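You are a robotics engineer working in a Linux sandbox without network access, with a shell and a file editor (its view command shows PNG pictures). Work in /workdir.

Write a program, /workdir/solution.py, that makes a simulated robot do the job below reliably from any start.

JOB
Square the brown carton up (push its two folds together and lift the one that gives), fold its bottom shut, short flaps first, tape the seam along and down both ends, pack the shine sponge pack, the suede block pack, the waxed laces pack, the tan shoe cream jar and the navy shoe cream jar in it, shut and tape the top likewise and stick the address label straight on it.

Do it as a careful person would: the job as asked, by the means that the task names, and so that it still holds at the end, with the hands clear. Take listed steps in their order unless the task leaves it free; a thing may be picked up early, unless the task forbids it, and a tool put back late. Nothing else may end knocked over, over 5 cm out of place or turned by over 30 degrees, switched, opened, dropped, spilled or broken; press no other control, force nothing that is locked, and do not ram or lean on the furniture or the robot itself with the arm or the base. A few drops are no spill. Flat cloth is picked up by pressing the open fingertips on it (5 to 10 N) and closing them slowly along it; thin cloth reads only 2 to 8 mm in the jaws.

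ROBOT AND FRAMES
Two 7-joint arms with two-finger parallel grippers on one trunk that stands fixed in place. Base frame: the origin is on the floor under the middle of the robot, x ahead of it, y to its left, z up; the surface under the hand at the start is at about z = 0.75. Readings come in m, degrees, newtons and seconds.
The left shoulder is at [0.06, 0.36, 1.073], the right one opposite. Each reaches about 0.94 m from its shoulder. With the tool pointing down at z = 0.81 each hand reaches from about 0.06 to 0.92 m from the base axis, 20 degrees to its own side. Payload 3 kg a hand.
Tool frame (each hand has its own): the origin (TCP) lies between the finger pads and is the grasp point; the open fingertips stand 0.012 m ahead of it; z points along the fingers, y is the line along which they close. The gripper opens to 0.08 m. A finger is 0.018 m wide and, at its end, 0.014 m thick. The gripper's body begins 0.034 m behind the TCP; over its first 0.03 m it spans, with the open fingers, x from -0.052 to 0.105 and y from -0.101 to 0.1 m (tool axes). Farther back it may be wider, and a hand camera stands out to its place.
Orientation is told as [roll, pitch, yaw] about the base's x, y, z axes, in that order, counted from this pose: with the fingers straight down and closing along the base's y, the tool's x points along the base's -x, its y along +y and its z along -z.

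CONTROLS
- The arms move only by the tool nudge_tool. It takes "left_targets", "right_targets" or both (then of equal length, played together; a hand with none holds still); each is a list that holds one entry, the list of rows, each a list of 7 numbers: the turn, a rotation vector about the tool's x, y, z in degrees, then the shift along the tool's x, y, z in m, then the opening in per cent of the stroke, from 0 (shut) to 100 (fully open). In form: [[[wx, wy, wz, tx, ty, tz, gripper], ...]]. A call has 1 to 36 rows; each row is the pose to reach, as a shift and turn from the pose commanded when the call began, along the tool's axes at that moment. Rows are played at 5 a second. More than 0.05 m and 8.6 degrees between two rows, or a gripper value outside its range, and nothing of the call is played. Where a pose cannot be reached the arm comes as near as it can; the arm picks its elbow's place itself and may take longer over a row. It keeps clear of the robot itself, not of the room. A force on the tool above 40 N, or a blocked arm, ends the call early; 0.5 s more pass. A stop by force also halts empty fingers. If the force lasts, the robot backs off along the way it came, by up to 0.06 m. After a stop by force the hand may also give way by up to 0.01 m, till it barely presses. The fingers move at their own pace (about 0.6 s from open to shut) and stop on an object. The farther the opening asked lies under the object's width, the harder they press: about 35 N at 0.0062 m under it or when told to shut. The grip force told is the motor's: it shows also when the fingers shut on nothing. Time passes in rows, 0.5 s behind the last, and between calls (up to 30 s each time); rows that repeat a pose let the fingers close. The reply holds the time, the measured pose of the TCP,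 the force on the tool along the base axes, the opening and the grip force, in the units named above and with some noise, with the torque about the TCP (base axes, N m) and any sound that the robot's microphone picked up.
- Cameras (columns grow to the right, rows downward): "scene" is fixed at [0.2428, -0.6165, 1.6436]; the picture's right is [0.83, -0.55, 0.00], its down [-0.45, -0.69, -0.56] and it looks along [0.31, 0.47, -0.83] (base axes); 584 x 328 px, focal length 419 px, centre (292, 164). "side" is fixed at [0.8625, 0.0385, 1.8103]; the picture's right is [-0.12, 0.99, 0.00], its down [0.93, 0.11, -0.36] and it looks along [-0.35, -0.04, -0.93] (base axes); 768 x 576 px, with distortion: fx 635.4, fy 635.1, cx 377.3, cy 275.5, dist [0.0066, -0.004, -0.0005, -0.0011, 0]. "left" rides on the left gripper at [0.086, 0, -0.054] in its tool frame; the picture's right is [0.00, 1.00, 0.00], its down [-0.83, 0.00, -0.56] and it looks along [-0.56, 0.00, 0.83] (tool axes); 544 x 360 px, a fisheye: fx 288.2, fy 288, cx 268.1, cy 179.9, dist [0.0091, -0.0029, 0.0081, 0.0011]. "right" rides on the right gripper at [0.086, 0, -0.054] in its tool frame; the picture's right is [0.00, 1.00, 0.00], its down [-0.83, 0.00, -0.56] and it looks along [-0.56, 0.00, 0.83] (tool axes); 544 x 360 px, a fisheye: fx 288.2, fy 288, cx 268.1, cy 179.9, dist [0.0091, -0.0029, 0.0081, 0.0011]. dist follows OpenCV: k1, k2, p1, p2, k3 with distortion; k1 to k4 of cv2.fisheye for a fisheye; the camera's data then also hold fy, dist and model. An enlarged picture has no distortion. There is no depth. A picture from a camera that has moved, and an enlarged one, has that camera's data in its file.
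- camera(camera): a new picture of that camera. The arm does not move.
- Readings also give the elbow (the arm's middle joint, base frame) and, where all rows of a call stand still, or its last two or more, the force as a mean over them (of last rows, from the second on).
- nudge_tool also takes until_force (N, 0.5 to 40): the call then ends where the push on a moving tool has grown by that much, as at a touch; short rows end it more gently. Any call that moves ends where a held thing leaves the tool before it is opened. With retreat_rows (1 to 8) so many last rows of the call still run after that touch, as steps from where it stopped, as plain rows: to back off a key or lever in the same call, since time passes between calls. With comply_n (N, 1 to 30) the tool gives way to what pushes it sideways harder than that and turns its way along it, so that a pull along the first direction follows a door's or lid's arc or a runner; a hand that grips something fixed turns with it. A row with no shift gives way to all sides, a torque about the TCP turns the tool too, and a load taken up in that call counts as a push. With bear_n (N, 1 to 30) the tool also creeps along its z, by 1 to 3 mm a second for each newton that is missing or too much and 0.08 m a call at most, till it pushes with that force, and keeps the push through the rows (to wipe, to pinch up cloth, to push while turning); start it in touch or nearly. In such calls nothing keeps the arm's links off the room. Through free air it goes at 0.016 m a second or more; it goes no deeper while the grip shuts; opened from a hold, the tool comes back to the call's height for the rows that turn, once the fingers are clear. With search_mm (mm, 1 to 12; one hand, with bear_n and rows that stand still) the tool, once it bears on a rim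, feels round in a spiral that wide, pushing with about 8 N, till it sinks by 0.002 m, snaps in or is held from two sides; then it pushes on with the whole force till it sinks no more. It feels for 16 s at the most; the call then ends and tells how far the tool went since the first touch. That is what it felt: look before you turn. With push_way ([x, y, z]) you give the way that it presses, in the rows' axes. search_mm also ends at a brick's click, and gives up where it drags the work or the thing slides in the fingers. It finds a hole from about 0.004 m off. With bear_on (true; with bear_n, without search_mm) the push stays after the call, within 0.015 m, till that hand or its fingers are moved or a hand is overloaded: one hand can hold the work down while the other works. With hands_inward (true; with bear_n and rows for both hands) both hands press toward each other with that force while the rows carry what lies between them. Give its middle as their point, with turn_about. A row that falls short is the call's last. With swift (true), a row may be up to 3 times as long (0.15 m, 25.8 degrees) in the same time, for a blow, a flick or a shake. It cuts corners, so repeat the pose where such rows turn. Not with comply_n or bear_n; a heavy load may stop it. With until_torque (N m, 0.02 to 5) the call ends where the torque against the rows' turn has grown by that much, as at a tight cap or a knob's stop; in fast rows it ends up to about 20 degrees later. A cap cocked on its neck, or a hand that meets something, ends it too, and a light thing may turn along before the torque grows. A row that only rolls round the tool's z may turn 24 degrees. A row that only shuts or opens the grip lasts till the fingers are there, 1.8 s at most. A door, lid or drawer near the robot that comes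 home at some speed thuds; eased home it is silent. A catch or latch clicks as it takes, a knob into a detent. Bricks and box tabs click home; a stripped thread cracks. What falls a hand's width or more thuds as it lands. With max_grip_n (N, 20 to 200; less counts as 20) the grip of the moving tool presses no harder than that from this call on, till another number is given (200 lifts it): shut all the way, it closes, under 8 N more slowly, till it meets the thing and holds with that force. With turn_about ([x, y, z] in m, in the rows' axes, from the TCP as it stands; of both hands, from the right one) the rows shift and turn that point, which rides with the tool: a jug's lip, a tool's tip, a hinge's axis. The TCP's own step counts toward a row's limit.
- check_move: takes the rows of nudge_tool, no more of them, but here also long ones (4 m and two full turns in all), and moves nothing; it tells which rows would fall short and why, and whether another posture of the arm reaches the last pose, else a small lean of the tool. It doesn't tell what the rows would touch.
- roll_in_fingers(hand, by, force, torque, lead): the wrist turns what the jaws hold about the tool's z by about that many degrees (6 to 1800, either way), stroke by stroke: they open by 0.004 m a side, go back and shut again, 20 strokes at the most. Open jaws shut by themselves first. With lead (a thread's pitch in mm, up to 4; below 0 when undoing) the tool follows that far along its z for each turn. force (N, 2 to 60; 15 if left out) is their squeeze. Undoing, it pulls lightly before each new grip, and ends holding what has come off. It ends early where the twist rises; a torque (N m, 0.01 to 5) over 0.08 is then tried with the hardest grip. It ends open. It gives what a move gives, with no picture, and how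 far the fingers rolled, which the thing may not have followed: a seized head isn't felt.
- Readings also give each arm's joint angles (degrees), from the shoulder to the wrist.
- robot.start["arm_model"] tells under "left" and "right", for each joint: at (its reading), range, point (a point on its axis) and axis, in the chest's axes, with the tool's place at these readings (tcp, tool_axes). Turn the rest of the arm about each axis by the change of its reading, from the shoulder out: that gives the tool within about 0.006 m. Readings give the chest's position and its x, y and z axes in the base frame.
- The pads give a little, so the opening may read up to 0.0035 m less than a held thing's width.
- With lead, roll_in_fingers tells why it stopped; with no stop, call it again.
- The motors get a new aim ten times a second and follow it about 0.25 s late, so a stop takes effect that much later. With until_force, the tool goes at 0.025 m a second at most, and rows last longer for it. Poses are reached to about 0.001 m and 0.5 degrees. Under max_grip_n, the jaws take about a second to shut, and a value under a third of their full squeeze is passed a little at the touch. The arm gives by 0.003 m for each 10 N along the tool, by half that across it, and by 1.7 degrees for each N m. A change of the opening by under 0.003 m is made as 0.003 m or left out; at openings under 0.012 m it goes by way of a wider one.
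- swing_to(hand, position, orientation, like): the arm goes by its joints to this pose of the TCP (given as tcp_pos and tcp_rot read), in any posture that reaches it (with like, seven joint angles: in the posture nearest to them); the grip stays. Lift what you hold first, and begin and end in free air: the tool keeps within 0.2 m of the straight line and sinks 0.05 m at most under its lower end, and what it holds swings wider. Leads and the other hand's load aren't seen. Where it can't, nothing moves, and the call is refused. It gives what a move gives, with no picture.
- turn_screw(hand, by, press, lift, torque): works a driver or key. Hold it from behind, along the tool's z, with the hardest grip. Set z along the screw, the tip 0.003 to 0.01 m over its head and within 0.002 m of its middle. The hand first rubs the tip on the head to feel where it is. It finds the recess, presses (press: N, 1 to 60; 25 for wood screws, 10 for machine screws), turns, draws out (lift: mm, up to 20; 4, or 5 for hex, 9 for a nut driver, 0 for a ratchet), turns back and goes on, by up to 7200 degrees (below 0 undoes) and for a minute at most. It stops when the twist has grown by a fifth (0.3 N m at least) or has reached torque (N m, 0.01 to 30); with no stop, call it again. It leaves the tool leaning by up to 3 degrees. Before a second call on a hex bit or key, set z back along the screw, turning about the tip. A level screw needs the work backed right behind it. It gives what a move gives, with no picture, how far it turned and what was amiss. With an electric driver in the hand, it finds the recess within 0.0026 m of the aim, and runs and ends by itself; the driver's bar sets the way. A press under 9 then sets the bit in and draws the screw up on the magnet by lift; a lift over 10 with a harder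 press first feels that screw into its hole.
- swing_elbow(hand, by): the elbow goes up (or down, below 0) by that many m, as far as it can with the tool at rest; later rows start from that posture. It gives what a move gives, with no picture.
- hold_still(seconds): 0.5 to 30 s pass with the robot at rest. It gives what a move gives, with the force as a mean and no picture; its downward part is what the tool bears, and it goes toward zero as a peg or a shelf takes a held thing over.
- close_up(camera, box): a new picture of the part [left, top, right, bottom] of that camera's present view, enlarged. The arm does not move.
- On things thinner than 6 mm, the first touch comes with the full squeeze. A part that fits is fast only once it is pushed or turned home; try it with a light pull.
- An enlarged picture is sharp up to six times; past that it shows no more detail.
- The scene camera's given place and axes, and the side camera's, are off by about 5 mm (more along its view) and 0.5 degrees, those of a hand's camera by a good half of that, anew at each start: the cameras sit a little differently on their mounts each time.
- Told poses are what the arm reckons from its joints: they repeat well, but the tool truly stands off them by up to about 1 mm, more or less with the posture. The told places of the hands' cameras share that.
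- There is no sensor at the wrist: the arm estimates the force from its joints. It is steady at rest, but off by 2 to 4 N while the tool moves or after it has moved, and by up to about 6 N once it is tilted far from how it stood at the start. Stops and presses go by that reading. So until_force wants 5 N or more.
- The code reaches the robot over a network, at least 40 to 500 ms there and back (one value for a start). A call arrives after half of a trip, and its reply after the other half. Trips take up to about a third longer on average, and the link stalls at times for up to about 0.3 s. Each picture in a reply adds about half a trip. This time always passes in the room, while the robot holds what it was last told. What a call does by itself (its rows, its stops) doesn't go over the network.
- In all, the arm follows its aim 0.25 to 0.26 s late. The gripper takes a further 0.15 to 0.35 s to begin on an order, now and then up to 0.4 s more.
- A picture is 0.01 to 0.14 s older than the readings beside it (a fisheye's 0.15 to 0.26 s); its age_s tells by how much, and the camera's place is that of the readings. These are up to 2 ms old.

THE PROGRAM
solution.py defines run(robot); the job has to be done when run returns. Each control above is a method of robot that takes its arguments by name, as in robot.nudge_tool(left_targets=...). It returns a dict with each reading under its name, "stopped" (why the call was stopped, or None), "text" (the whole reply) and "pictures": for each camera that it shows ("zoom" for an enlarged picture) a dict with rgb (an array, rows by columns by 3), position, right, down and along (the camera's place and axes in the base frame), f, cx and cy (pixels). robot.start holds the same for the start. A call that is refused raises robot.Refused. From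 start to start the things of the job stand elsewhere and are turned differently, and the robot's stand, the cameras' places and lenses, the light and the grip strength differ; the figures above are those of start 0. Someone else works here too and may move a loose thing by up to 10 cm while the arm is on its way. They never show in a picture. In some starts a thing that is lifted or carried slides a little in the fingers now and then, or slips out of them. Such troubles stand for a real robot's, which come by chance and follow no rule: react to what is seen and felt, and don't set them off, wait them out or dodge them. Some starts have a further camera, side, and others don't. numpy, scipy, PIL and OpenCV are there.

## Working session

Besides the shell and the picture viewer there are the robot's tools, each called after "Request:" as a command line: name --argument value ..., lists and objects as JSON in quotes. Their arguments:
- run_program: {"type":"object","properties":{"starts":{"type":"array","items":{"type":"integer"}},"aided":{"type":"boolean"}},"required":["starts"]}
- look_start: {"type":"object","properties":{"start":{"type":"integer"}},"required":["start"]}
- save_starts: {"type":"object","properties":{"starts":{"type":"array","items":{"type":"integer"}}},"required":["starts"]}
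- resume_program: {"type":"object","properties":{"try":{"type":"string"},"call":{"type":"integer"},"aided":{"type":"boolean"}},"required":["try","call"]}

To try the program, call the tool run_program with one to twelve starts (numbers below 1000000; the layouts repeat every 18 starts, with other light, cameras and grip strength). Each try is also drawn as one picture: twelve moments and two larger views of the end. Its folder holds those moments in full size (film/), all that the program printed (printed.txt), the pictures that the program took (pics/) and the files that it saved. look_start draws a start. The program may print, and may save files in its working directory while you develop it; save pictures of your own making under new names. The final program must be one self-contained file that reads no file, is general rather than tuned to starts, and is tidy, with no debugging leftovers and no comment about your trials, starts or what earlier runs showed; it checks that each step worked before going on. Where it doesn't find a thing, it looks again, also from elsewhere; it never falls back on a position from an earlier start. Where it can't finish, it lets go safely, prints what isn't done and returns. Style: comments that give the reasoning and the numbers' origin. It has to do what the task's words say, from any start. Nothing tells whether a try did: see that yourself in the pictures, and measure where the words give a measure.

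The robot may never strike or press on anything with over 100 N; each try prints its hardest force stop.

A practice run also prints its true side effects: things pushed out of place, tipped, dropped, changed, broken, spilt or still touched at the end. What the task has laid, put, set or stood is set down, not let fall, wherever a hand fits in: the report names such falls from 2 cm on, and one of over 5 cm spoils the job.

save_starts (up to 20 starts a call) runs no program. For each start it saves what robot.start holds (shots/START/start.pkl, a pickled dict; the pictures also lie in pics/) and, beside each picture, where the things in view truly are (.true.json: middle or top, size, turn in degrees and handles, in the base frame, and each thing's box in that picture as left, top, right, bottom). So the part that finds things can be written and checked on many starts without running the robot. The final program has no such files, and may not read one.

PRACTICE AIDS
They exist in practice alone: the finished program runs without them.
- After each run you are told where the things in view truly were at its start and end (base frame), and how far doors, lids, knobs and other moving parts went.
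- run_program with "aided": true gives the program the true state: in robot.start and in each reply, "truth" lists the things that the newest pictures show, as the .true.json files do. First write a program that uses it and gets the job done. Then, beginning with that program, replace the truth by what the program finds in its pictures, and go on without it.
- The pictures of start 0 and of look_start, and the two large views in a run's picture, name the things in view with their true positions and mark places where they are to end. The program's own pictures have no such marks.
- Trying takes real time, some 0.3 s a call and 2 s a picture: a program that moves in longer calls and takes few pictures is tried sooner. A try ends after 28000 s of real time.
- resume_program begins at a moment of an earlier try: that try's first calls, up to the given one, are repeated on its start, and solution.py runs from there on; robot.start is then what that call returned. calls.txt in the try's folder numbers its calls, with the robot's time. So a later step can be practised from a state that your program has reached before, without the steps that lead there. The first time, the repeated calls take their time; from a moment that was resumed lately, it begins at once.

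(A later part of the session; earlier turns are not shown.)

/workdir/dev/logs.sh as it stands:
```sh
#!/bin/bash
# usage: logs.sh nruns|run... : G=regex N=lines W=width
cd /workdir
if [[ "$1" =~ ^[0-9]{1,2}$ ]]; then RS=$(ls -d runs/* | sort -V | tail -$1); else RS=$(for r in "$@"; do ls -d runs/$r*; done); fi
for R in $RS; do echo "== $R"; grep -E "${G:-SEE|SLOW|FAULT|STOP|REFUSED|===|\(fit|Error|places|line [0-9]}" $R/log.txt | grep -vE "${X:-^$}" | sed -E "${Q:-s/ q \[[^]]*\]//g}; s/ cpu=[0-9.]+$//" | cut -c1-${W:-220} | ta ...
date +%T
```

```bash
cd /workdir; sed -n 291,513p src/c_moves.py
```

```text
    rig.reach('right', grip)
    rig.go(right=(grip, R, 0), hold=3)
    rig.expect('right', HANDLE, 'the tape gun')
    rig.go(right=(grip + gun.u * by,), step=0.007)
    rig.go(right=[(None, None, 45)] * 3 + [(grip + gun.u * by + Z * 0.2,)])


def take_gun(rig, eyes, gun):
    """Shut the jaws on the handle. Returns the gun as seen from there."""
    def grip():
        return at(gun.c + gun.w * 0.042, 0.791), rot(Z, gun.yaw) @ GUN_HAND

    p, R = grip()
    rig.swing('right', p + Z * 0.2, R, 76)      # elbow out: the posture from which all of the seam is reached
    rig.go(right=(p + Z * 0.07, R, 45), hold=1)
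    gun = eyes.confirm(gun, 'right')
    rig.reach('right', *grip())
    rig.go(right=(None, None, 0), hold=4)
    rig.expect('right', HANDLE, 'the tape gun')


def gun_slip(view, then, p, R):
    """How far the gun has slid along its handle and tipped about the jaws between two pictures. The
    first was taken with the tool at p, R; the camera rides with the tool, so the second is fitted
    as if it were taken from there too."""
    lying = R @ GUN_HAND.T

    def shape(slide, tip):
        return [p + (solid - V(0.042 - slide, 0, 0.791)) @ (lying @ rot(Y, tip)).T for solid in gun_reds(0, 0, 0)]

    views = then, View(dict(then.picture, rgb=view.picture['rgb']), then.lens, then.hiding)
    before, after = (Finder([v], 'red', shape).refine((0, 0), (0.005, 4)) for v in views)
    return after - before


def gun_pose(box, along, up, lean):
    """The tool's pose for the roller's middle over the seam. The gun points down and travels toward
    +u, with its handle leaning that way by `lean`."""
    ahead, side = leaning(box.u, lean), np.cross(Z, box.u)
    axes = np.column_stack([ahead, np.cross(side, ahead), side])
    return at(box.c + box.u * along, box.top + up) + axes @ GUN_GRIP, axes @ GUN_HAND


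def run_tape(rig, eyes, box):
    """Roll the tape on: up the right end wall, along the seam and down the left end wall, where the
    gun's steep lean brings the blade to cut it. The left hand holds the flaps down ahead of the roller."""
    end, ROUND, TAIL = HALF_U + CARD / 2, 0.003, 0.06       # ROUND: the radius of the carton's edges

    def pressed(along, up, facing, lean):
        """The roller pressed on with 8 N where the card faces so many degrees from up toward the travel.
        The arm gives 0.0003 m per N, and the gun 0.0013 more across the line from the jaws to the roller."""
        normal, travel = box.u * sind(facing) + Z * cosd(facing), box.u * cosd(facing) - Z * sind(facing)
        force = 8 * (normal - 0.25 * travel)
        along, up = V(along, up) + V(sind(facing), cosd(facing)) * (ROLLER + ROUND)
        p, R = gun_pose(box, along, up, lean)
        soft = unit(np.cross(box.w, at(box.c + box.u * along, box.top + up) - normal * ROUND - p))
        return p - 0.0003 * force - 0.0013 * soft * (soft @ force), R

    # The open left hand comes down astride the seam, one finger on each flap.
    hold, R = at(box.c + box.u * 0.07, box.top), hand(leaning(box.u, 25), box.u)
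    rig.swing('left', hold + Z * 0.18 + box.u * 0.03, R, 45)
    rig.go(left=(hold + Z * 0.09, R, 100), hold=1)
    eyes.confirm(box, 'left')
    rig.go(left=(hold + Z * 0.022,), step=0.008)
    rig.go(left=(hold + Z * 0.008,), step=0.002, hold=2)
    # The elbow is kept level throughout; left alone it would drift till a joint runs out.
    rig.elbow('right', 88)
    rig.go(right=gun_pose(box, -end - ROLLER - 0.015, -TAIL, -10), step=0.02)
    rig.go(right=pressed(ROUND - end, -TAIL, -90, -10), step=0.004, hold=2)
    rig.go(right=pressed(ROUND - end, -ROUND, -90, -10), step=0.004)
    rig.go(right=[pressed(ROUND - end, -ROUND, facing, 5 + facing / 6) for facing in range(-80, 1, 10)])
    rig.elbow('right', 86)
    rig.go(right=pressed(-0.03, -ROUND, 0, 5), step=0.005)
    rig.elbow('right', 86)
    # The tape holds the flaps now. The left hand makes way, and holds the carton by its far edge.
    rig.go(left=(hold + Z * 0.06 + box.u * 0.01,), step=0.015)
    hold, R = at(box.c + box.w * 0.074, box.top), hand(leaning(box.w, 25), box.w)
    rig.go(left=[(hold + Z * 0.08 + box.u * 0.06 + box.w * 0.03, R), (hold + Z * 0.03,)])
    rig.go(left=(hold + Z * 0.008,), step=0.004, hold=2)
    rig.go(right=[pressed(along, -ROUND, 0, 5 + 35 * ramp(along, -0.03, end)) for along in np.linspace(-0.025, end - ROUND, 30)])
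    rig.go(right=[gun_pose(box, end + 0.013, 0.013, 44), gun_pose(box, end + 0.021, 0.002, 50),
                  gun_pose(box, end + 0.021, -0.014, 54)], step=0.005, turn=3)
    rig.go(right=gun_pose(box, end + ROLLER - 0.011, -0.013, 54), step=0.003, hold=1)
    rig.go(right=gun_pose(box, end + ROLLER - 0.011, -0.056, 54), step=0.004, hold=1)
    rig.go(right=[gun_pose(box, end + ROLLER + 0.02, -0.056, 54), gun_pose(box, end + ROLLER + 0.02, 0.04, 40)], step=0.02)
    rig.go(left=[(hold + Z * 0.04 + box.w * 0.02,), (hold + V(0, 0.12, 0.07),)])
    rig.park('left')
    rig.go(right=gun_pose(box, -0.03, 0.06, 5))
    rig.elbow('right', 86)


def tape(rig, eyes, gun, box):
    """Fetch the gun, tape the seam and lay the gun back where it was, also if the taping fails."""
    def lay_back():
        rig.go(right=route[:0:-1])
        rig.elbow('right', 70)
        rig.go(right=route[0])
        rig.go(right=(p + Z * 0.001,), step=0.005, hold=1, until_force=10)
        rig.go(right=[(None, None, 45)] * 3 + [(p + Z * 0.2,)])

    take_gun(rig, eyes, gun)
    p, R, at_rest = rig.p['right'], rig.R['right'], eyes.view('right')
    route = [(p + Z * 0.04, R), (at(p, 1.08), R), gun_pose(box, -HALF_U - 0.06, 0.03, -10)]
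    try:
        rig.go(right=route[0], step=0.01)
        rig.go(right=route[1:], hold=1)
        rig.expect('right', HANDLE, 'the tape gun')
        slide, tip = gun_slip(eyes.view('right'), at_rest, p, R)
        if abs(slide) > 0.006 or abs(tip) > 4:      # 4 degrees take the tape 0.013 m off the seam
            raise Failed('the tape gun has slipped in the jaws')
        run_tape(rig, eyes, box)
    except Dropped:
        raise
    except Failed:
        rig.rise('left')
        rig.park('left')
        rig.go(right=(rig.p['right'] + Z * 0.1,), step=0.02)
        lay_back()
        raise
    lay_back()


# ---------------------------------------------------------------------------------------------
# The goods and the label
# ---------------------------------------------------------------------------------------------

def pack(rig, eyes, thing, camera_yaw, box, across, foot):
    """Take a pack or a jar by its top and set it down in the carton, `across` from its middle and
    with its foot at that height. The gripper's body nearly fills the carton: it enters with its jaws
    along the carton, and with its camera toward the wall that the thing is farther from."""
    length, width, height = thing.kind.size
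    jar = length == width
    tilt, ahead, depth = (7, 0.003, 0.01) if jar else (0, 0.005, 0.016)     # depth: of the fingertips under its top

    def grip(c, toward, top):
        return at(c + toward * ahead, top + TIP - depth), hand(leaning(toward, tilt), toward)

    p, R = grip(thing.c, heading(camera_yaw), thing.top)
    rig.swing('left', at(p, 1.02), R, 50)
    rig.go(left=(p + Z * 0.06, R, min(100, (width + 0.024) / PER_CENT)), hold=1)
    now = eyes.confirm(thing, 'left')
    p, R = grip(now.c, heading(camera_yaw + now.yaw - thing.yaw), thing.top)
    rig.reach('left', p, R)
    rig.go(left=(p, R, 0), hold=5, max_grip_n=20)
    rig.expect('left', width, thing.kind.name)
    # It comes down 0.006 m farther from the camera's wall than it is to stand, for the body's sake.
    toward = box.w if jar else -box.w
    q, turned = grip(box.c + box.w * across, toward, foot + height)
    entry = q - box.w * 0.006
    try:
        rig.go(left=(p + Z * 0.05,), step=0.015)
        rig.go(left=[(at(p, 1.02),), (at(entry, 1.02), turned)])
        rig.expect('left', width, thing.kind.name)
        held = slab(*(entry - toward * ahead)[:2], box.yaw, (length + 0.02, width + 0.012), 1.03, height + 0.02)
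        eyes.confirm(box, 'left', held=[held])
        rig.go(left=(entry + Z * 0.05,), step=0.02)
    except Dropped:
        raise
    except Failed:          # back to where it stood
        rig.go(left=[(at(rig.p['left'], 1.02),), (at(p, 1.02), R), (p + Z * 0.04,)])
        rig.go(left=(p,), step=0.005, until_force=8)
        rig.release()
        raise
    rig.go(left=[(entry + Z * 0.011,), (q + Z * 0.003,), (q,)], step=0.004, hold=1, until_force=10)
    rig.go(left=[(None, None, (width + 0.012) / PER_CENT)] * 4 + [(q + Z * 0.05,)], step=0.015)
    rig.go(left=(at(q, 1.02), None, 100), hold=1, max_grip_n=200)


def label_hand(ahead, pitch):
    """One pad over the other, on a plane that slopes down along `ahead` by `pitch`."""
    return hand(ahead * cosd(pitch) - Z * sind(pitch), np.cross(ahead, Z))


def take_label(rig, eyes, label):
    """The label's near end sticks out of the feeder. Pinch 0.018 m of it and peel it off upward."""
    def pinch():
        R = label_hand(label.w, 40)         # any flatter, and the gripper's body would touch the board
        return at(label.c - label.w * (LABEL_SIZE[0] / 2 - 0.018), LABEL_Z) - R[:, 2] * TIP, R

    over = pinch()[0] + label.w * 0.05 + Z * 0.17, label_hand(label.w, 52)
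    rig.swing('right', *over, 70)
    label = eyes.confirm(label, 'right')
    p, R = pinch()
    rig.go(right=[(p - label.w * 0.03 + Z * 0.05, R, 35), (p - label.w * 0.025,)])
    rig.go(right=(p,), step=0.01)
    p = p + Z * 0.013                       # the lower finger bends the end up into the jaws' slope
    rig.go(right=(p, R, 18), step=0.004)
    rig.go(right=(p, R, 0), hold=4)
    rig.go(right=(p + Z * 0.06,), step=0.005)
    rig.go(right=(over[0] + Z * 0.013, over[1]), step=0.02, hold=1)
    if Finder([eyes.view('right')], 'white', label.kind.shape).quality(label.pose) > 0.3:
        raise Failed('the label is still on the feeder')


def lay_label(rig, eyes, box, middle):
    """The label hangs from the jaws. Let its free end catch on the lid, draw the rest down after it
    along the carton, which keeps it straight, and slip the lower finger out from under it."""
    ahead = -box.u

    def pose(back, up, pitch):
        """Of the fingertips from where the free end is to lie."""
        R = label_hand(ahead, pitch)
        return at(middle + ahead * (0.06 - back), box.top + up) - R[:, 2] * TIP, R

    rig.swing('right', *pose(0.065, 0.2, 45), 55)
    rig.go(right=pose(0.065, 0.1, 40), step=0.025, turn=5, hold=1)
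    eyes.confirm(box, 'right')
    rig.go(right=[pose(0.068, 0.072, 40), pose(0.078, 0.05, 44), pose(0.086, 0.032, 54), pose(0.09, 0.02, 64)], step=0.004)
    rig.go(right=(None, None, 20), hold=4)
    rig.go(right=(rig.p['right'] - ahead * 0.025 + Z * 0.004,), step=0.004)
    rig.go(right=(rig.p['right'] + Z * 0.06,), step=0.01)


def press_label(rig, label, box):
    """Press it on in the middle and at both ends; 0.003 m of overtravel give about 12 N."""
    R = hand(-Z, -box.u)
    rig.swing('right', at(label.c, box.top + 0.15), R, 50)
    for along in (0, 0.038, -0.038):
        p = at(label.c + box.u * along, box.top + TIP)
        rig.go(right=(p + Z * 0.012, R, 25), step=0.03)
        rig.go(right=(p - Z * 0.003,), step=0.004, hold=3)
        rig.go(right=(p + Z * 0.012,), step=0.01)
    rig.go(right=(p + Z * 0.12,))
```

```bash
cd /workdir; cat src/d_job.py; cat dev/tail.py
```

```text
# ---------------------------------------------------------------------------------------------
# The job
# ---------------------------------------------------------------------------------------------

WORK_YAW = 50       # turned so, the seam runs where the right arm can lead the gun all along it
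FLOOR = TABLE + CARD
# Four viewpoints round the board on each side, as (ahead of the flat, out from it, azimuth, angle, distance).
SURVEY = ((0.0, 0.33, -130, 22, 0.42), (0.03, 0.36, 180, 30, 0.34), (-0.02, 0.3, 180, 2, 0.42), (0.04, 0.26, 90, 28, 0.4))


class Job:
    """The steps, each with its check. self.box is the carton as last seen; its `rest` holds its
    skew and, once it stands, the angles of the near, far, right and left flap."""

    def __init__(self, robot):
        self.rig = Rig(robot)
        self.eyes = Eyes(self.rig)
        self.faults = (Failed, robot.Refused)

    def steps(self):
        return [('find the things', self.survey),
                ('open the flat carton', self.open_carton),
                ('stand it up', self.stand_carton),
                ('square it', self.square_carton),
                ('fold its bottom shut', self.shut),
                ('tape its bottom', self.tape_seam),
                ('turn it over', self.turn_carton),
                ('pack the goods', self.pack_goods),
                ('fold its top shut', self.shut),
                ('tape its top', self.tape_seam),
                ('stick the label on', self.stick_label)]

    def let_go(self):
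        self.rig.release()
        for h in HANDS:
            self.rig.rise(h)

    def achieve(self, done, act, look, tries=4):
        """Act and look again till it is done. A thing that was moved meanwhile is just sought anew."""
        why = 'it did not take'
        for _ in range(tries):
            if done():
                return
            try:
                act()
            except Moved as moved:
                why = moved
                for h in HANDS:
                    self.rig.rise(h)
            except self.faults as fault:
                why = fault
                self.let_go()
            look()
        if not done():
            raise Failed(why)

    def see_box(self, kind=None, c=None, yaw=None, rest=None):
        """Look for the carton, both as it should be now and as it was."""
        was = self.box
        should = np.r_[(was.c if c is None else c)[:2], was.yaw if yaw is None else yaw, was.rest if rest is None else rest]
        guesses = [(kind or was.kind, should)]
        if kind or c is not None or was.kind is LYING:
            guesses.append((was.kind, was.pose))
        self.box = self.eyes.find(*guesses)

    def box_at(self, c, yaw):
        return norm(self.box.c - c) < 0.02 and abs(self.box.yaw - yaw) < 6

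    # The places -----------------------------------------------------------------------------

    def survey(self):
        rig, eyes = self.rig, self.eyes
        for h in HANDS[::-1]:
            rig.park(h)
        # The flat lies somewhere in front of the robot, with a board on each side of it.
        flat = eyes.find((LYING, V(0.62, 0.04, 0, 2)), reach=0.25)
        order, self.goods = self.survey_board('left', flat, GOODS)
        tools, (self.gun, self.label) = self.survey_board('right', flat, (GUN, LABEL_FED))
        self.plan({'left': order, 'right': tools})
        self.box = eyes.find((LYING, flat.pose))

    def survey_board(self, h, flat, kinds):
        """Look at one board from all round, calibrate that hand's camera on it and find what lies on it."""
        eyes, lens, kind, s = self.eyes, self.eyes.lenses[h], BOARDS[h], SIDE[h]
        middle = at(flat.c - flat.u * 0.085, TABLE)
        views = [eyes.look(middle + X * ahead, [(h, s * out, s * azimuth, down, far)])[0]
                 for ahead, out, azimuth, down, far in SURVEY]
        guess = V(middle[0], middle[1] + s * 0.36, 0, 1)
        hiding = [feeder(fit(LABEL_FED, views, guess[:3], 0.22))] if LABEL_FED in kinds else []
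        board = fit(kind, [view.anew(hiding) for view in views], guess, 0.15)
        lens.match([view.picture for view in views + flat.finder.views if view.lens is lens],
                   board.c[0] - kind.size[0] / 2 - 0.03)
        lens.calibrate(0)
        board = fit(kind, [view.anew(hiding) for view in views], board.pose, 0) or eyes.find((kind, guess))
        # A board that seems too large tells how much nearer the camera is than it is said to be.
        far = np.mean([norm(view.origin - at(board.c, BOARD_TOP)) for view in board.finder.views])
        lens.calibrate(np.clip((board.rest[0] - 1) * far, -0.01, 0.01))
        views, guess = [view.anew() for view in views], board.pose[:3]
        things = [fit(thing, views, guess, 0.13) or eyes.find((thing, guess)) for thing in kinds]
        self.rig.park(h)
        return board, things

    def plan(self, boards):
        """The carton has the lane between the boards, which is little wider than the flat."""
        def edge(h, x):
            board = boards[h]
            point = board.c - SIDE[h] * board.u * board.kind.size[1] / 2
            return point[1] + (x - point[0]) * board.w[1] / board.w[0]

        near = {h: boards[h].c[0] - boards[h].kind.size[0] / 2 for h in HANDS}
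        # The flat is opened so near that the right hand's body (0.1 m) stays short of the tape roll.
        x = near['right'] + 0.046
        left, right = edge('left', x), max(edge('right', x + dx) for dx in (-0.035, 0.135))
        # The left fingertips need 0.034 m of table beside the fold; the right ones can stay over the board.
        self.flat_place = V(x, right + max(0.003, (left - right - FLAT_LEN - 0.034) / 2) + FLAT_LEN - 0.12, 0)
        # Standing, it stays on the table (whose edge is some 0.045 m short of the boards) but near
        # enough for the wrists, and between the tape roll and the goods.
        x = max(0.58, min(near.values()) + 0.075)
        self.lane = V(x, (left + right) / 2, 0)
        self.work_place = V(x, min(max(-0.045, right + 0.195), left - 0.16), 0)
        # Turning over and packing need room for the left hand's body on the side of the goods.
        self.fill_place = V(x, min(left - 0.21, self.lane[1] + 0.02), 0)

    # The carton -----------------------------------------------------------------------------

    def open_carton(self):
        def placed():
            return norm(self.box.c - self.flat_place) < 0.012 and abs(self.box.yaw) < 2.5

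        def act():
            if self.box.rest[0] < 12:
                self.achieve(placed, lambda: slide_flat(self.rig, self.eyes, self.box, self.flat_place),
                             lambda: self.see_box(c=self.flat_place, yaw=0))
            open_flat(self.rig, self.eyes, self.box, x_end())

        def x_end():
            """The level hand that stands it up needs room between the tube and its own shoulder."""
            return max(self.flat_place[0], 0.6 + 0.055 * ramp(-self.lane[1], 0, 0.12))

        # It springs back to about 45 degrees, and has then come 0.12 m to the right.
        self.achieve(lambda: self.box.rest[0] > 32, act,
                     lambda: self.see_box(c=V(x_end(), self.flat_place[1] - 0.12), rest=[45]))

    def stand_carton(self):
        # The pinch is 0.065 m from the middle of the hanging tube.
        self.achieve(lambda: self.box.kind is UPTURNED,
                     lambda: stand_up(self.rig, self.eyes, self.box, self.lane + X * 0.065),
                     lambda: self.see_box(UPTURNED, self.lane, 0, (55, 0, 0, 0, 0)))

    def square_carton(self):
        def square():
            return abs(self.box.rest[0] - 90) < 5

        def act():
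            carry_open(self.rig, self.eyes, self.box, self.work_place, WORK_YAW, None if square() else self.lane)

        self.achieve(lambda: square() and self.box_at(self.work_place, WORK_YAW), act,
                     lambda: self.see_box(c=self.work_place, yaw=WORK_YAW, rest=np.r_[90, self.box.rest[1:]]))

    def shut(self):
        self.square_carton()
        self.achieve(lambda: min(self.box.rest[3:]) > 40, lambda: fold_short(self.rig, self.eyes, self.box),
                     lambda: self.see_box(rest=np.r_[self.box.rest[:3], 88, 88]))
        self.achieve(lambda: min(self.box.rest[1:3]) > 38, lambda: fold_long(self.rig, self.eyes, self.box),
                     lambda: self.see_box(rest=(90, 52, 52, 88, 88)))

    def see_gun(self):
        self.rig.park('left')
        self.gun = self.eyes.find((GUN, self.gun.pose))
        self.label = fit(LABEL_FED, self.gun.finder.views, self.label.pose, 0.13) or self.label

    def tape_seam(self):
        rig, eyes = self.rig, self.eyes

        def crowded():
            """The gripper's body reaches 0.1 m to each side and the feeder 0.06 m from the label."""
            return 0.168 - (self.gun.c - self.label.c) @ self.label.u

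        def act():
            self.see_gun()
            self.achieve(lambda: abs(crowded()) < 0.006, lambda: shift_gun(rig, eyes, self.gun, crowded()), self.see_gun)
            tape(rig, eyes, self.gun, self.box)

        def look():
            """The usual views show the seam and the left end; the right end needs one more."""
            nonlocal taped
            self.see_box(rest=(90, 90, 90, 90, 90))
            box = self.box
            end = eyes.look(at(box.c - box.u * 0.1, box.top - 0.02), [('right', 0, box.yaw - 115, 48, 0.27)])
            taped = min(box.rest[1:3]) > 70 and tape_shows(box, box.finder.views + end, (-1, 1))

        taped = False
        self.achieve(lambda: taped, act, look)

    def turn_carton(self):
        def look():
            """Both ways up it has much the same outline, so the tape on top tells."""
            upturned = self.box
            self.see_box(UPRIGHT, rest=(90, 0, 0, 0, 0))
            views = self.box.finder.views
            upturned = fit(UPTURNED, views, np.r_[self.box.pose[:3], upturned.rest], 0)
            self.box = upturned if tape_shows(upturned, views, ()) else fit(UPRIGHT, views, np.r_[self.box.pose[:4], 0, 0, 0, 0], 0)

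        def act():
            self.achieve(lambda: self.box_at(self.fill_place, 0),
                         lambda: carry_shut(self.rig, self.eyes, self.box, self.fill_place),
                         lambda: self.see_box(c=self.fill_place, yaw=0))
            turn_over(self.rig, self.eyes, self.box)

        self.achieve(lambda: self.box.kind is UPRIGHT, act, look)

    # The goods and the label ----------------------------------------------------------------

    def pack_goods(self):
        rig, eyes = self.rig, self.eyes
        self.achieve(lambda: self.box.rest[1] < -30, lambda: splay_near_flap(rig, eyes, self.box),
                     lambda: self.see_box(rest=(90, -45, 0, 0, 0)))
        # The hand only fits over the carton's middle line, so the goods make two piles there: the
        # packs, largest first, by the far wall and the jars by the near one. Both end under the lid.
        piles = {0.032: FLOOR, -0.047: FLOOR}
        while self.goods:
            length, width, height = self.goods[0].kind.size
            across = -0.047 if length == width else 0.032
            self.pack_next(across, piles[across])
            piles[across] += height
            self.goods.pop(0)
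        self.see_box()

    def pack_next(self, across, foot):
        rig, eyes, kind = self.rig, self.eyes, self.goods[0].kind
        jar, packed = kind.most is not None, False

        def act():
            nonlocal packed
            rig.park('right')
            thing = self.goods[0] = eyes.find((kind, self.goods[0].pose))
            # The camera's side of the hand: from these, the wrist turns to the carton within its range.
            camera_yaw = 90 if jar else wrap(thing.yaw + 135, 180) - 135
            # Over the near pile, the gripper's back meets the carton's rim 0.017 m above the floor.
            pack(rig, eyes, thing, camera_yaw, self.box, across, max(foot, FLOOR + 0.017 * jar))
            place = self.box.c + self.box.w * across
            inside = fit(good(kind.name, kind.colour, kind.size, foot), [eyes.view('left')], np.r_[place[:2], self.box.yaw], 0.05)
            packed = inside.quality > 0.1       # it is dark in there

        self.achieve(lambda: packed, act, lambda: packed or self.see_box())

    def stick_label(self):
        rig, eyes = self.rig, self.eyes
        stage = 'fed'

        def act():
            nonlocal stage
            rig.park('left')
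            if stage == 'fed':
                self.label = eyes.find((LABEL_FED, self.label.pose))
                take_label(rig, eyes, self.label)
                stage = 'held'
            # In the middle of the near flap, as the leaflet shows it.
            lay_label(rig, eyes, self.box, self.box.c - self.box.w * 0.04)
            stage = 'laid'

        self.achieve(lambda: stage == 'laid', act, self.see_box)
        box = self.box
        guess = np.r_[(box.c - box.w * 0.04)[:2], box.yaw + 90]
        label = fit(LABEL_LAID, box.finder.views, guess, 0.06) or eyes.find((LABEL_LAID, guess))
        rig.park('left')
        press_label(rig, label, box)
        self.see_box()
        label = fit(LABEL_LAID, self.box.finder.views, label.pose, 0.03)
        if not label or abs(wrap(label.yaw - self.box.yaw, 90)) > 5:
            raise Failed('the label does not lie straight on the lid')


def run(robot):
    job = Job(robot)
    steps = job.steps()
    try:
        while steps:
            steps[0][1]()
            steps.pop(0)
    except job.faults as why:
        print(f'Stopped, as {why}. Not done: {", ".join(what for what, _ in steps)}.')
    try:
        if steps:
            job.let_go()
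        for h in HANDS:
            job.rig.park(h)
    except job.faults as why:
        print(f'The hands are not parked, as {why}.')


# ======================= development tail =======================
import sys as _sys, json as _json, pickle as _pickle, base64 as _b64, time as _time, traceback as _tb
LOG = open('log.txt', 'w'); VIEWS = open('views.json', 'w'); KNOWN = {}; NOW = dict(n=0, step='', depth=0)
def log(*a): print(*a, file=LOG, flush=True)
_SKIP = {'play', 'go', 'follow', 'swing', 'swing_both', 'wait', 'elbow', 'park', 'reach', 'view', 'call', 'along', '<listcomp>', '<genexpr>', '<lambda>', '<dictcomp>', 'aim', 'look', '_where', '__init__', 'expect', 'wrapped', '_failed', 'find', 'see_box', 'achieve', 'release', 'rise'}
def _where():
    f = _sys._getframe(1)
    while f and f.f_code.co_name in _SKIP: f = f.f_back
    return f'{f.f_code.co_name}:{f.f_lineno}' if f else '?'
def _hand(L, h):
    return ' '.join(str(x).replace(' ', '') for x in (h[0], [round(v, 3) for v in L[h + '_tcp_pos']], [round(v) for v in L[h + '_tcp_rot']], 'F', [round(v) for v in L[h + '_ft_force']], 'T', [round(v, 1) for v in L[h + '_torque']], 'w', L[h + '_grip_width'], 'q', [round(v) for v in L[h + '_joint angles']]))
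class Counted:
    def __init__(s, r): s._r = r; s.start = r.start; s.Refused = r.Refused; s.last = r.start
    def __getattr__(s, k):
        f = getattr(s._r, k)
        def call(**kw):
            NOW['n'] += 1; n = NOW['n']; t0 = _time.time()
            try: L = f(**kw)
            except s.Refused as e: log(f'[{n}] {k} {_where()} REFUSED {e}'); raise
            KNOWN.update({t['name']: dict(t, n=n) for t in L.get('truth') or []})
            if k == 'camera':
                print(_json.dumps(dict(n=n, camera=kw['camera'], tag=NOW['step'] + ' ' + _where(), truth=L.get('truth'), state={a: v for a, v in s.last.items() if a.split('_')[0] in HANDS}), default=lambda a: np.asarray(a).tolist()), file=VIEWS, flush=True)
                log(f'[{n}] pic {kw["camera"]} {_where()} {"SLOW %.0fs " % (_time.time() - t0) if _time.time() - t0 > 60 else ""}')
            else:
                s.last = L; hs = [kw['hand']] if 'hand' in kw else [h for h in HANDS if h + '_targets' in kw] or HANDS
                sound = [l for l in L['text'].split('\n') if 'sound' in l.lower() or 'heard' in l.lower()]
                log(f'[{n}] {k[:5]} {_where()} t={L.get("time")} {"SLOW %.0fs " % (_time.time() - t0) if _time.time() - t0 > 60 else ""}{"STOP " + L["stopped"][:100] if L.get("stopped") else ""} {" ".join(sound)[:100]} | ' + ' | '.join(_hand(L, h) for h in hs))
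            return L
        return call
def _true(kind):
    T = KNOWN; name = kind.name[4:]
    try:
        if name == 'carton':
            th = ([t['now'] if 'back' not in n else 180 - t['now'] for n, t in sorted(T.items(), key=lambda i: -i[1]['n']) if n.endswith('wall')] + [90])[0]; t = T['brown carton']; F = V(*t['centre'])
            if kind is LYING: return np.r_[F[:2], t['yaw'] + 90, th], t['n']
            yaw = wrap(t['yaw'] + 65, 180) + 25; w, u = box_axes(yaw); s = 1 if F[2] > 0.85 else -1
            return np.r_[(F + s * HALF_W * (w * sind(th) - u * cosd(th)))[:2], yaw, th], t['n']
        if name == 'tape gun': t = T['red tape gun']; return np.r_[t['handles'][0][:2], t['yaw']], t['n']
        t = T[name]; return np.r_[t['centre'][:2], t['yaw'] + 90 * (name == 'address label')], t['n']
    except KeyError: return None, 0
def _seen(s):
    true, n = _true(s.kind); text = f'{s.kind.name[4:]}{ {LYING: "/L", UPTURNED: "/D", UPRIGHT: "/U"}.get(s.kind, "")} ({s.pose[0]:.3f},{s.pose[1]:.3f}) ' + ' '.join(f'{v:.1f}' if abs(v) > 1.5 or i == 0 else f'{v:.3f}' for i, v in enumerate(s.pose[2:])) + f' q={s.quality:.2f}'
    if true is not None:
        e = s.pose[:len(true)] - true; e[2] = wrap(e[2], 180)
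        text += f'  err {e[0] * 1e3:.1f},{e[1] * 1e3:.1f}mm ' + ' '.join(f'{v:.1f}' for v in e[2:]) + (f' (old {NOW["n"] - n})' if NOW['n'] - n > 4 else '')
        if s.kind in (UPTURNED, UPRIGHT): text += ' ' + ','.join(f"{k[13:].replace(' flap', '').replace('bottom', 'b').replace('top', 't').replace(' ', '')}={t['now']:.0f}" for k, t in KNOWN.items() if k.endswith('flap') and 'now' in t and NOW['n'] - t['n'] < 4 and ('bottom' in k) == (s.kind is UPTURNED))
    return text
def _wrap(f, name, text):
    def wrapped(*a, **k):
        NOW['depth'] += 1; t0 = _time.process_time()
        try: r = f(*a, **k)
        finally: NOW['depth'] -= 1
        if NOW['depth'] == 0 or name != 'fit': log(f'[{NOW["n"]}] SEE {name} {_where()} {text(r)} cpu={_time.process_time() - t0:.1f}')
        elif not r: log(f'[{NOW["n"]}]   (fit {text(r)})')
        return r
    return wrapped
fit = _wrap(fit, 'fit', _seen); Eyes.find = _wrap(Eyes.find, 'find', _seen); Eyes.confirm = _wrap(Eyes.confirm, 'confirm', _seen)
tape_shows = _wrap(tape_shows, 'tape', str); gun_slip = _wrap(gun_slip, 'slip', lambda r: str(np.round(r, 4)))
def _failed(self, *a):
    Exception.__init__(self, *a); f = _sys._getframe(1)
    log(f'[{NOW["n"]}] FAULT {_where()} {a[0]}', _seen(f.f_locals['now']) if f.f_code.co_name == 'confirm' else '')
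Failed.__init__ = _failed
KINDS = dict(LYING=LYING, UPTURNED=UPTURNED, UPRIGHT=UPRIGHT, GUN=GUN, LABEL_FED=LABEL_FED, LABEL_LAID=LABEL_LAID, **{f'G{i}': k for i, k in enumerate(GOODS)}, **BOARDS)
def _pack(v):
    if isinstance(v, Seen): return ('seen', next(n for n, k in KINDS.items() if k is v.kind), v.pose)
    if isinstance(v, list): return [_pack(x) for x in v]
    if isinstance(v, dict): return {k: _pack(x) for k, x in v.items()}
    return v
class _NoFinder:
    views = []
    def quality(self, pose): return 0.7
def _unpack(v):
    if isinstance(v, tuple) and len(v) == 3 and isinstance(v[0], str): return Seen(KINDS[v[1]], _NoFinder(), v[2])
    if isinstance(v, list): return [_unpack(x) for x in v]
    if isinstance(v, dict): return {k: _unpack(x) for k, x in v.items()}
    return v
_steps, _run = Job.steps, run
def _logged_steps(job):
    def wrapped_step(i, what, f):
        def step():
            NOW['step'] = f's{i}'
            if i: job.rig.wait(0.5)
            log(f'=== step {i} {what} begins after call {NOW["n"]} t={job.rig.last.get("time")} {_time.strftime("%T")}')
            _pickle.dump(dict(n=NOW['n'], job={k: _pack(v) for k, v in vars(job).items() if k not in ('rig', 'eyes', 'faults')}, rig=(job.rig.p, job.rig.R, job.rig.g), lenses={h: (l.mount, l.cast) for h, l in job.eyes.lenses.items()}), open(f'state{i}.pkl', 'wb'))
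            f()
            if i == 0: log('   places', {k: v.round(3).tolist() for k, v in vars(job).items() if isinstance(v, np.ndarray)}, {h: (np.degrees(l.mount[:3]).round(2).tolist(), (l.mount[3:] * 1e3).round(1).tolist(), sum(len(p[1]) for p in l.pairs)) for h, l in job.eyes.lenses.items()})
        return step
    if STATE:
        S = _pickle.loads(_b64.b64decode(STATE)); NOW['n'] = S['n']; vars(job).update(_unpack(S['job'])); job.rig.p, job.rig.R, job.rig.g = S['rig']; init = Lens.__init__
        for h in HANDS: job.eyes.view(h); job.eyes.lenses[h].mount, job.eyes.lenses[h].cast = S['lenses'][h]
    return [(what, wrapped_step(i, what, f)) for i, (what, f) in enumerate(_steps(job))][FROM:UPTO + 1]
Job.steps = _logged_steps
def run(robot):
    try: _run(Counted(robot))
    except Exception: log(_tb.format_exc()); raise
    log(f'=== end after call {NOW["n"]} cpu {_time.process_time():.0f} {_time.strftime("%T")}')
```

```bash
cd /workdir; ls runs | tail -15; N=14 W=260 dev/logs.sh 063_start103 063_start111 063_start113
```

```text
062_start100
062_start101
062_start102
063_start103
063_start104
063_start105
063_start106
063_start107
063_start108
063_start109
063_start110
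063_start111
063_start112
063_start113
063_start114
== runs/063_start103
[299] FAULT act:1523 the tan shoe cream jar was not found 
[304] SEE find pack_next:1532 carton/U (0.583,-0.049) -0.8 90.3 -46.0 0.612 2.6 1.136 q=0.75  err 1.3,-2.9mm 0.2 1.0 leftt=1,backt=-47,rightt=-0,frontt=0
[307]   (fit tan shoe cream jar (0.698,0.173) -1.0 q=0.00  err 163.0,222.1mm 1.0)
[309]   (fit tan shoe cream jar (0.713,0.142) -1.0 q=0.00  err 177.8,190.6mm 1.0)
[311]   (fit tan shoe cream jar (0.776,0.086) -1.0 q=0.10  err 240.8,134.6mm 1.0)
[311] FAULT act:1523 the tan shoe cream jar was not found 
[316] SEE find pack_next:1532 carton/U (0.584,-0.049) -1.0 90.5 -46.6 1.126 2.2 1.8 q=0.74  err 2.1,-3.0mm -0.0 1.2 leftt=1,backt=-47,rightt=-0,frontt=0
[319]   (fit tan shoe cream jar (0.698,0.173) -1.0 q=0.00  err 163.0,222.1mm 1.0)
[321]   (fit tan shoe cream jar (0.700,0.142) -1.0 q=0.01  err 164.9,190.6mm 1.0)
[323]   (fit tan shoe cream jar (0.776,0.086) -1.0 q=0.17  err 240.8,134.6mm 1.0)
[323] FAULT act:1523 the tan shoe cream jar was not found 
[328] SEE find pack_next:1532 carton/U (0.584,-0.049) -0.8 90.6 -46.4 0.871 2.4 1.6 q=0.75  err 2.1,-2.8mm 0.2 1.3 leftt=1,backt=-47,rightt=-0,frontt=0
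[328] FAULT pack_next:1532 the tan shoe cream jar was not found 
=== end after call 331 cpu 23 15:06:22
== runs/063_start111
[298] FAULT act:1523 the tan shoe cream jar was not found 
[303] SEE find pack_next:1532 carton/U (0.580,-0.010) 1.0 90.7 -47.0 1.286 2.3 2.0 q=0.74  err 0.3,-1.1mm -0.0 1.3 backt=-48,leftt=1,frontt=1,rightt=-0
[306]   (fit tan shoe cream jar (0.698,0.211) 0.3 q=0.00  err 166.7,223.0mm -0.7)
[308]   (fit tan shoe cream jar (0.706,0.193) 0.3 q=0.00  err 174.6,205.5mm -0.7)
[310]   (fit tan shoe cream jar (0.759,0.137) 0.3 q=0.00  err 227.8,149.5mm -0.7)
[310] FAULT act:1523 the tan shoe cream jar was not found 
[315] SEE find pack_next:1532 carton/U (0.580,-0.010) 1.0 90.4 -46.9 1.143 2.6 2.0 q=0.74  err 0.2,-1.3mm -0.0 1.0 backt=-48,leftt=1,frontt=1,rightt=-0
[318]   (fit tan shoe cream jar (0.698,0.211) 0.3 q=0.00  err 166.7,223.0mm -0.7)
[320]   (fit tan shoe cream jar (0.706,0.193) 0.3 q=0.00  err 174.6,205.5mm -0.7)
[322]   (fit tan shoe cream jar (0.760,0.123) 0.3 q=0.06  err 228.8,135.5mm -0.7)
[322] FAULT act:1523 the tan shoe cream jar was not found 
[327] SEE find pack_next:1532 carton/U (0.580,-0.010) 0.8 90.6 -47.3 1.496 2.3 2.1 q=0.74  err 0.4,-1.3mm -0.2 1.2 backt=-48,leftt=1,frontt=1,rightt=-0
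[327] FAULT pack_next:1532 the tan shoe cream jar was not found 
=== end after call 330 cpu 23 15:07:13
== runs/063_start113
[411] SEE tape tape_seam:1480 True
=== step 10 stick the label on begins after call 412 t=894.7 15:12:04
[415] SEE find act:1542 address label (0.507,-0.399) 1.5 q=0.75  err 0.7,-0.1mm -0.5
[417] SEE confirm take_label:1244 address label (0.506,-0.400) 1.4 q=0.75  err -0.3,-0.9mm -0.6
[427] FAULT confirm:757 the carton has moved carton/U (0.576,0.001) 44.6 91.4 85.6 83.1 91.2 91.1 q=0.30  err 3.5,-5.4mm -5.4 2.7 leftt=90,backt=90,frontt=90
[432] SEE find stick_label:1549 carton/U (0.576,0.002) 50.3 91.5 82.5 81.7 92.6 92.6 q=0.60  err 3.4,-4.3mm 0.3 2.8 leftt=90,backt=90,frontt=90,rightt=90
[436] FAULT confirm:757 the carton has moved carton/U (0.573,0.004) 44.6 91.5 82.5 81.7 92.6 92.6 q=0.28  err 0.7,-2.6mm -5.4 2.8 leftt=90,backt=90,frontt=90,rightt=90
[441] SEE find stick_label:1549 carton/U (0.575,0.003) 50.0 91.6 81.0 81.1 93.9 89.9 q=0.61  err 2.8,-4.0mm 0.0 2.9 leftt=90,backt=90,frontt=90,rightt=90
[445] FAULT confirm:757 the carton has moved carton/U (0.573,0.004) 44.3 91.6 81.0 81.1 93.9 89.9 q=0.28  err -0.1,-2.2mm -5.7 2.9 leftt=90,backt=90,frontt=90,rightt=90
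[450] SEE find stick_label:1549 carton/U (0.575,0.003) 49.9 91.5 81.8 80.8 93.5 89.4 q=0.61  err 2.6,-3.9mm -0.1 2.8 leftt=90,backt=90,frontt=90,rightt=90
[454] FAULT confirm:757 the carton has moved carton/U (0.573,0.004) 44.4 91.5 81.8 80.8 93.5 89.4 q=0.27  err 0.5,-2.2mm -5.6 2.8 leftt=90,backt=90,frontt=90,rightt=90
[459] SEE find stick_label:1549 carton/U (0.576,0.003) 49.9 91.9 81.5 80.9 94.4 88.9 q=0.61  err 2.9,-3.9mm -0.1 3.2 leftt=90,backt=90,frontt=90,rightt=90
[459] FAULT stick_label:1549 the carton has moved 
=== end after call 462 cpu 28 15:14:50
15:19:04
```

```bash
cd /workdir; G='FAULT|STOP|SLOW|REFUSED' W=330 dev/logs.sh 063_
```

```text
== runs/063_start103
[299] FAULT act:1523 the tan shoe cream jar was not found 
[311] FAULT act:1523 the tan shoe cream jar was not found 
[323] FAULT act:1523 the tan shoe cream jar was not found 
[328] FAULT pack_next:1532 the tan shoe cream jar was not found 
== runs/063_start104
[145] nudge tape:1168 t=325.6 STOP stopped in row 5 (right hand): the held thing left the tool; the commanded pose is now the measured   | r [0.708,-0.339,0.996] [0,27,179] F [1,-1,0] T [0.3,0.2,0.3] w 0.0
[145] FAULT tape:1168 a thing slipped out of the jaws 
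[205] nudge lay_back:1160 t=473.6 STOP stopped in row 9 (right hand): the force on the tool changed by as much as was asked; the commanded   | r [0.66,-0.316,0.793] [0,28,-143] F [0,0,-4] T [0.1,0.1,0.2] w 0.0218
[430] nudge lay_back:1160 t=979.8 STOP stopped in row 9 (right hand): the force on the tool changed by as much as was asked; the commanded   | r [0.662,-0.31,0.794] [0,28,-150] F [-4,-2,0] T [-0.0,-0.4,-0.2] w 0.0218
== runs/063_start105
[237] nudge pack:1214 t=508.8 STOP stopped in row 6 (left hand): the held thing left the tool; the commanded pose is now the measured o heard: thud | l [0.662,0.233,1.019] [0,0,85] F [2,0,0] T [0.1,0.5,0.1] w 0.027
[237] FAULT pack:1214 a thing slipped out of the jaws 
[268] nudge pack:1214 t=570.1 STOP stopped in row 13 (left hand): the held thing left the tool; the commanded pose is now the measured  heard: thud | l [0.613,0.039,1.02] [0,0,1] F [1,-1,1] T [0.1,0.4,0.0] w 0.0248
[268] FAULT pack:1214 a thing slipped out of the jaws 
[281] nudge pack:1202 t=590.1 STOP stopped in row 5 (left hand): the force on the tool passed its limit at 40 N (the readings are from   | l [0.627,0.113,0.899] [-2,0,2] F [0,0,2] T [0.0,0.2,-0.0] w 0.0638
[281] FAULT pack:1202 a move did not get through (stopped in row 5 (left hand): the force on the tool passed its limit at 40 N (the readings are from after the stop); the commanded pose is now the measured one) 
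[292] nudge pack:1202 t=607.2 STOP stopped in row 5 (left hand): the force on the tool passed its limit at 40 N (the readings are from   | l [0.627,0.107,0.9] [-1,0,2] F [1,1,4] T [-0.2,0.2,-0.0] w 0.0638
[292] FAULT pack:1202 a move did not get through (stopped in row 5 (left hand): the force on the tool passed its limit at 40 N (the readings are from after the stop); the commanded pose is now the measured one) 
[303] nudge pack:1202 t=624.0 STOP stopped in row 5 (left hand): the force on the tool passed its limit at 40 N (the readings are from   | l [0.627,0.106,0.9] [0,0,2] F [1,0,2] T [-0.2,0.3,-0.1] w 0.0698
[303] FAULT pack:1202 a move did not get through (stopped in row 5 (left hand): the force on the tool passed its limit at 40 N (the readings are from after the stop); the commanded pose is now the measured one) 
[309] FAULT pack_next:1532 a move did not get through (stopped in row 5 (left hand): the force on the tool passed its limit at 40 N (the readings are from after the stop); the commanded pose is now the measured one) 
== runs/063_start106
[232] FAULT confirm:757 the shine sponge pack has moved shine sponge pack (0.735,0.198) -88.3 q=0.69  err 1.0,0.4mm 0.7
== runs/063_start107
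== runs/063_start108
== runs/063_start109
== runs/063_start110
[357] nudge take_gun:1079 t=741.3 STOP stopped in row 7 (right hand): the force on the tool changed by as much as was asked; the commanded   | r [0.687,-0.24,0.812] [-1,27,178] F [2,-2,-1] T [0.2,-0.1,0.1] w 0.0355
[357] FAULT take_gun:1079 the fingers met something on their way 
[372] nudge take_gun:1079 t=772.7 STOP stopped in row 7 (right hand): the force on the tool changed by as much as was asked; the commanded   | r [0.688,-0.24,0.81] [0,27,179] F [-1,-1,-1] T [0.1,-0.2,0.0] w 0.0355
[372] FAULT take_gun:1079 the fingers met something on their way 
[387] nudge take_gun:1079 t=805.7 STOP stopped in row 7 (right hand): the force on the tool changed by as much as was asked; the commanded   | r [0.687,-0.24,0.808] [0,27,179] F [0,-2,0] T [0.1,-0.2,-0.1] w 0.0355
[387] FAULT take_gun:1079 the fingers met something on their way 
[402] nudge take_gun:1079 t=837.3 STOP stopped in row 8 (right hand): the force on the tool changed by as much as was asked; the commanded   | r [0.687,-0.24,0.801] [0,27,178] F [0,0,-2] T [-0.1,-0.2,-0.1] w 0.0355
[402] FAULT take_gun:1079 the fingers met something on their way 
[410] FAULT tape_seam:1480 the fingers met something on their way 
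== runs/063_start111
[298] FAULT act:1523 the tan shoe cream jar was not found 
[310] FAULT act:1523 the tan shoe cream jar was not found 
[322] FAULT act:1523 the tan shoe cream jar was not found 
[327] FAULT pack_next:1532 the tan shoe cream jar was not found 
== runs/063_start112
== runs/063_start113
[279] FAULT pack:1207 the tan shoe cream jar is not in the jaws 
[427] FAULT confirm:757 the carton has moved carton/U (0.576,0.001) 44.6 91.4 85.6 83.1 91.2 91.1 q=0.30  err 3.5,-5.4mm -5.4 2.7 leftt=90,backt=90,frontt=90
[436] FAULT confirm:757 the carton has moved carton/U (0.573,0.004) 44.6 91.5 82.5 81.7 92.6 92.6 q=0.28  err 0.7,-2.6mm -5.4 2.8 leftt=90,backt=90,frontt=90,rightt=90
[445] FAULT confirm:757 the carton has moved carton/U (0.573,0.004) 44.3 91.6 81.0 81.1 93.9 89.9 q=0.28  err -0.1,-2.2mm -5.7 2.9 leftt=90,backt=90,frontt=90,rightt=90
[454] FAULT confirm:757 the carton has moved carton/U (0.573,0.004) 44.4 91.5 81.8 80.8 93.5 89.4 q=0.27  err 0.5,-2.2mm -5.6 2.8 leftt=90,backt=90,frontt=90,rightt=90
[459] FAULT stick_label:1549 the carton has moved 
== runs/063_start114
[356] nudge take_gun:1079 t=811.6 STOP stopped in row 7 (right hand): the force on the tool changed by as much as was asked; the commanded   | r [0.635,-0.297,0.818] [-1,27,179] F [-2,0,0] T [-0.2,0.1,0.3] w 0.0363
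[356] FAULT take_gun:1079 the fingers met something on their way 
[371] nudge take_gun:1079 t=847.3 STOP stopped in row 7 (right hand): the force on the tool changed by as much as was asked; the commanded   | r [0.634,-0.298,0.815] [-1,27,179] F [-2,-1,0] T [-0.1,-0.0,0.3] w 0.0363
[371] FAULT take_gun:1079 the fingers met something on their way 
[386] nudge take_gun:1079 t=882.7 STOP stopped in row 7 (right hand): the force on the tool changed by as much as was asked; the commanded   | r [0.635,-0.298,0.816] [-1,27,179] F [0,-1,0] T [-0.1,0.2,0.4] w 0.0363
[386] FAULT take_gun:1079 the fingers met something on their way 
[401] nudge take_gun:1079 t=918.0 STOP stopped in row 7 (right hand): the force on the tool changed by as much as was asked; the commanded   | r [0.634,-0.297,0.814] [-1,27,179] F [-1,0,-1] T [-0.2,0.0,0.2] w 0.0363
[401] FAULT take_gun:1079 the fingers met something on their way 
[409] FAULT tape_seam:1480 the fingers met something on their way 
15:19:04
```

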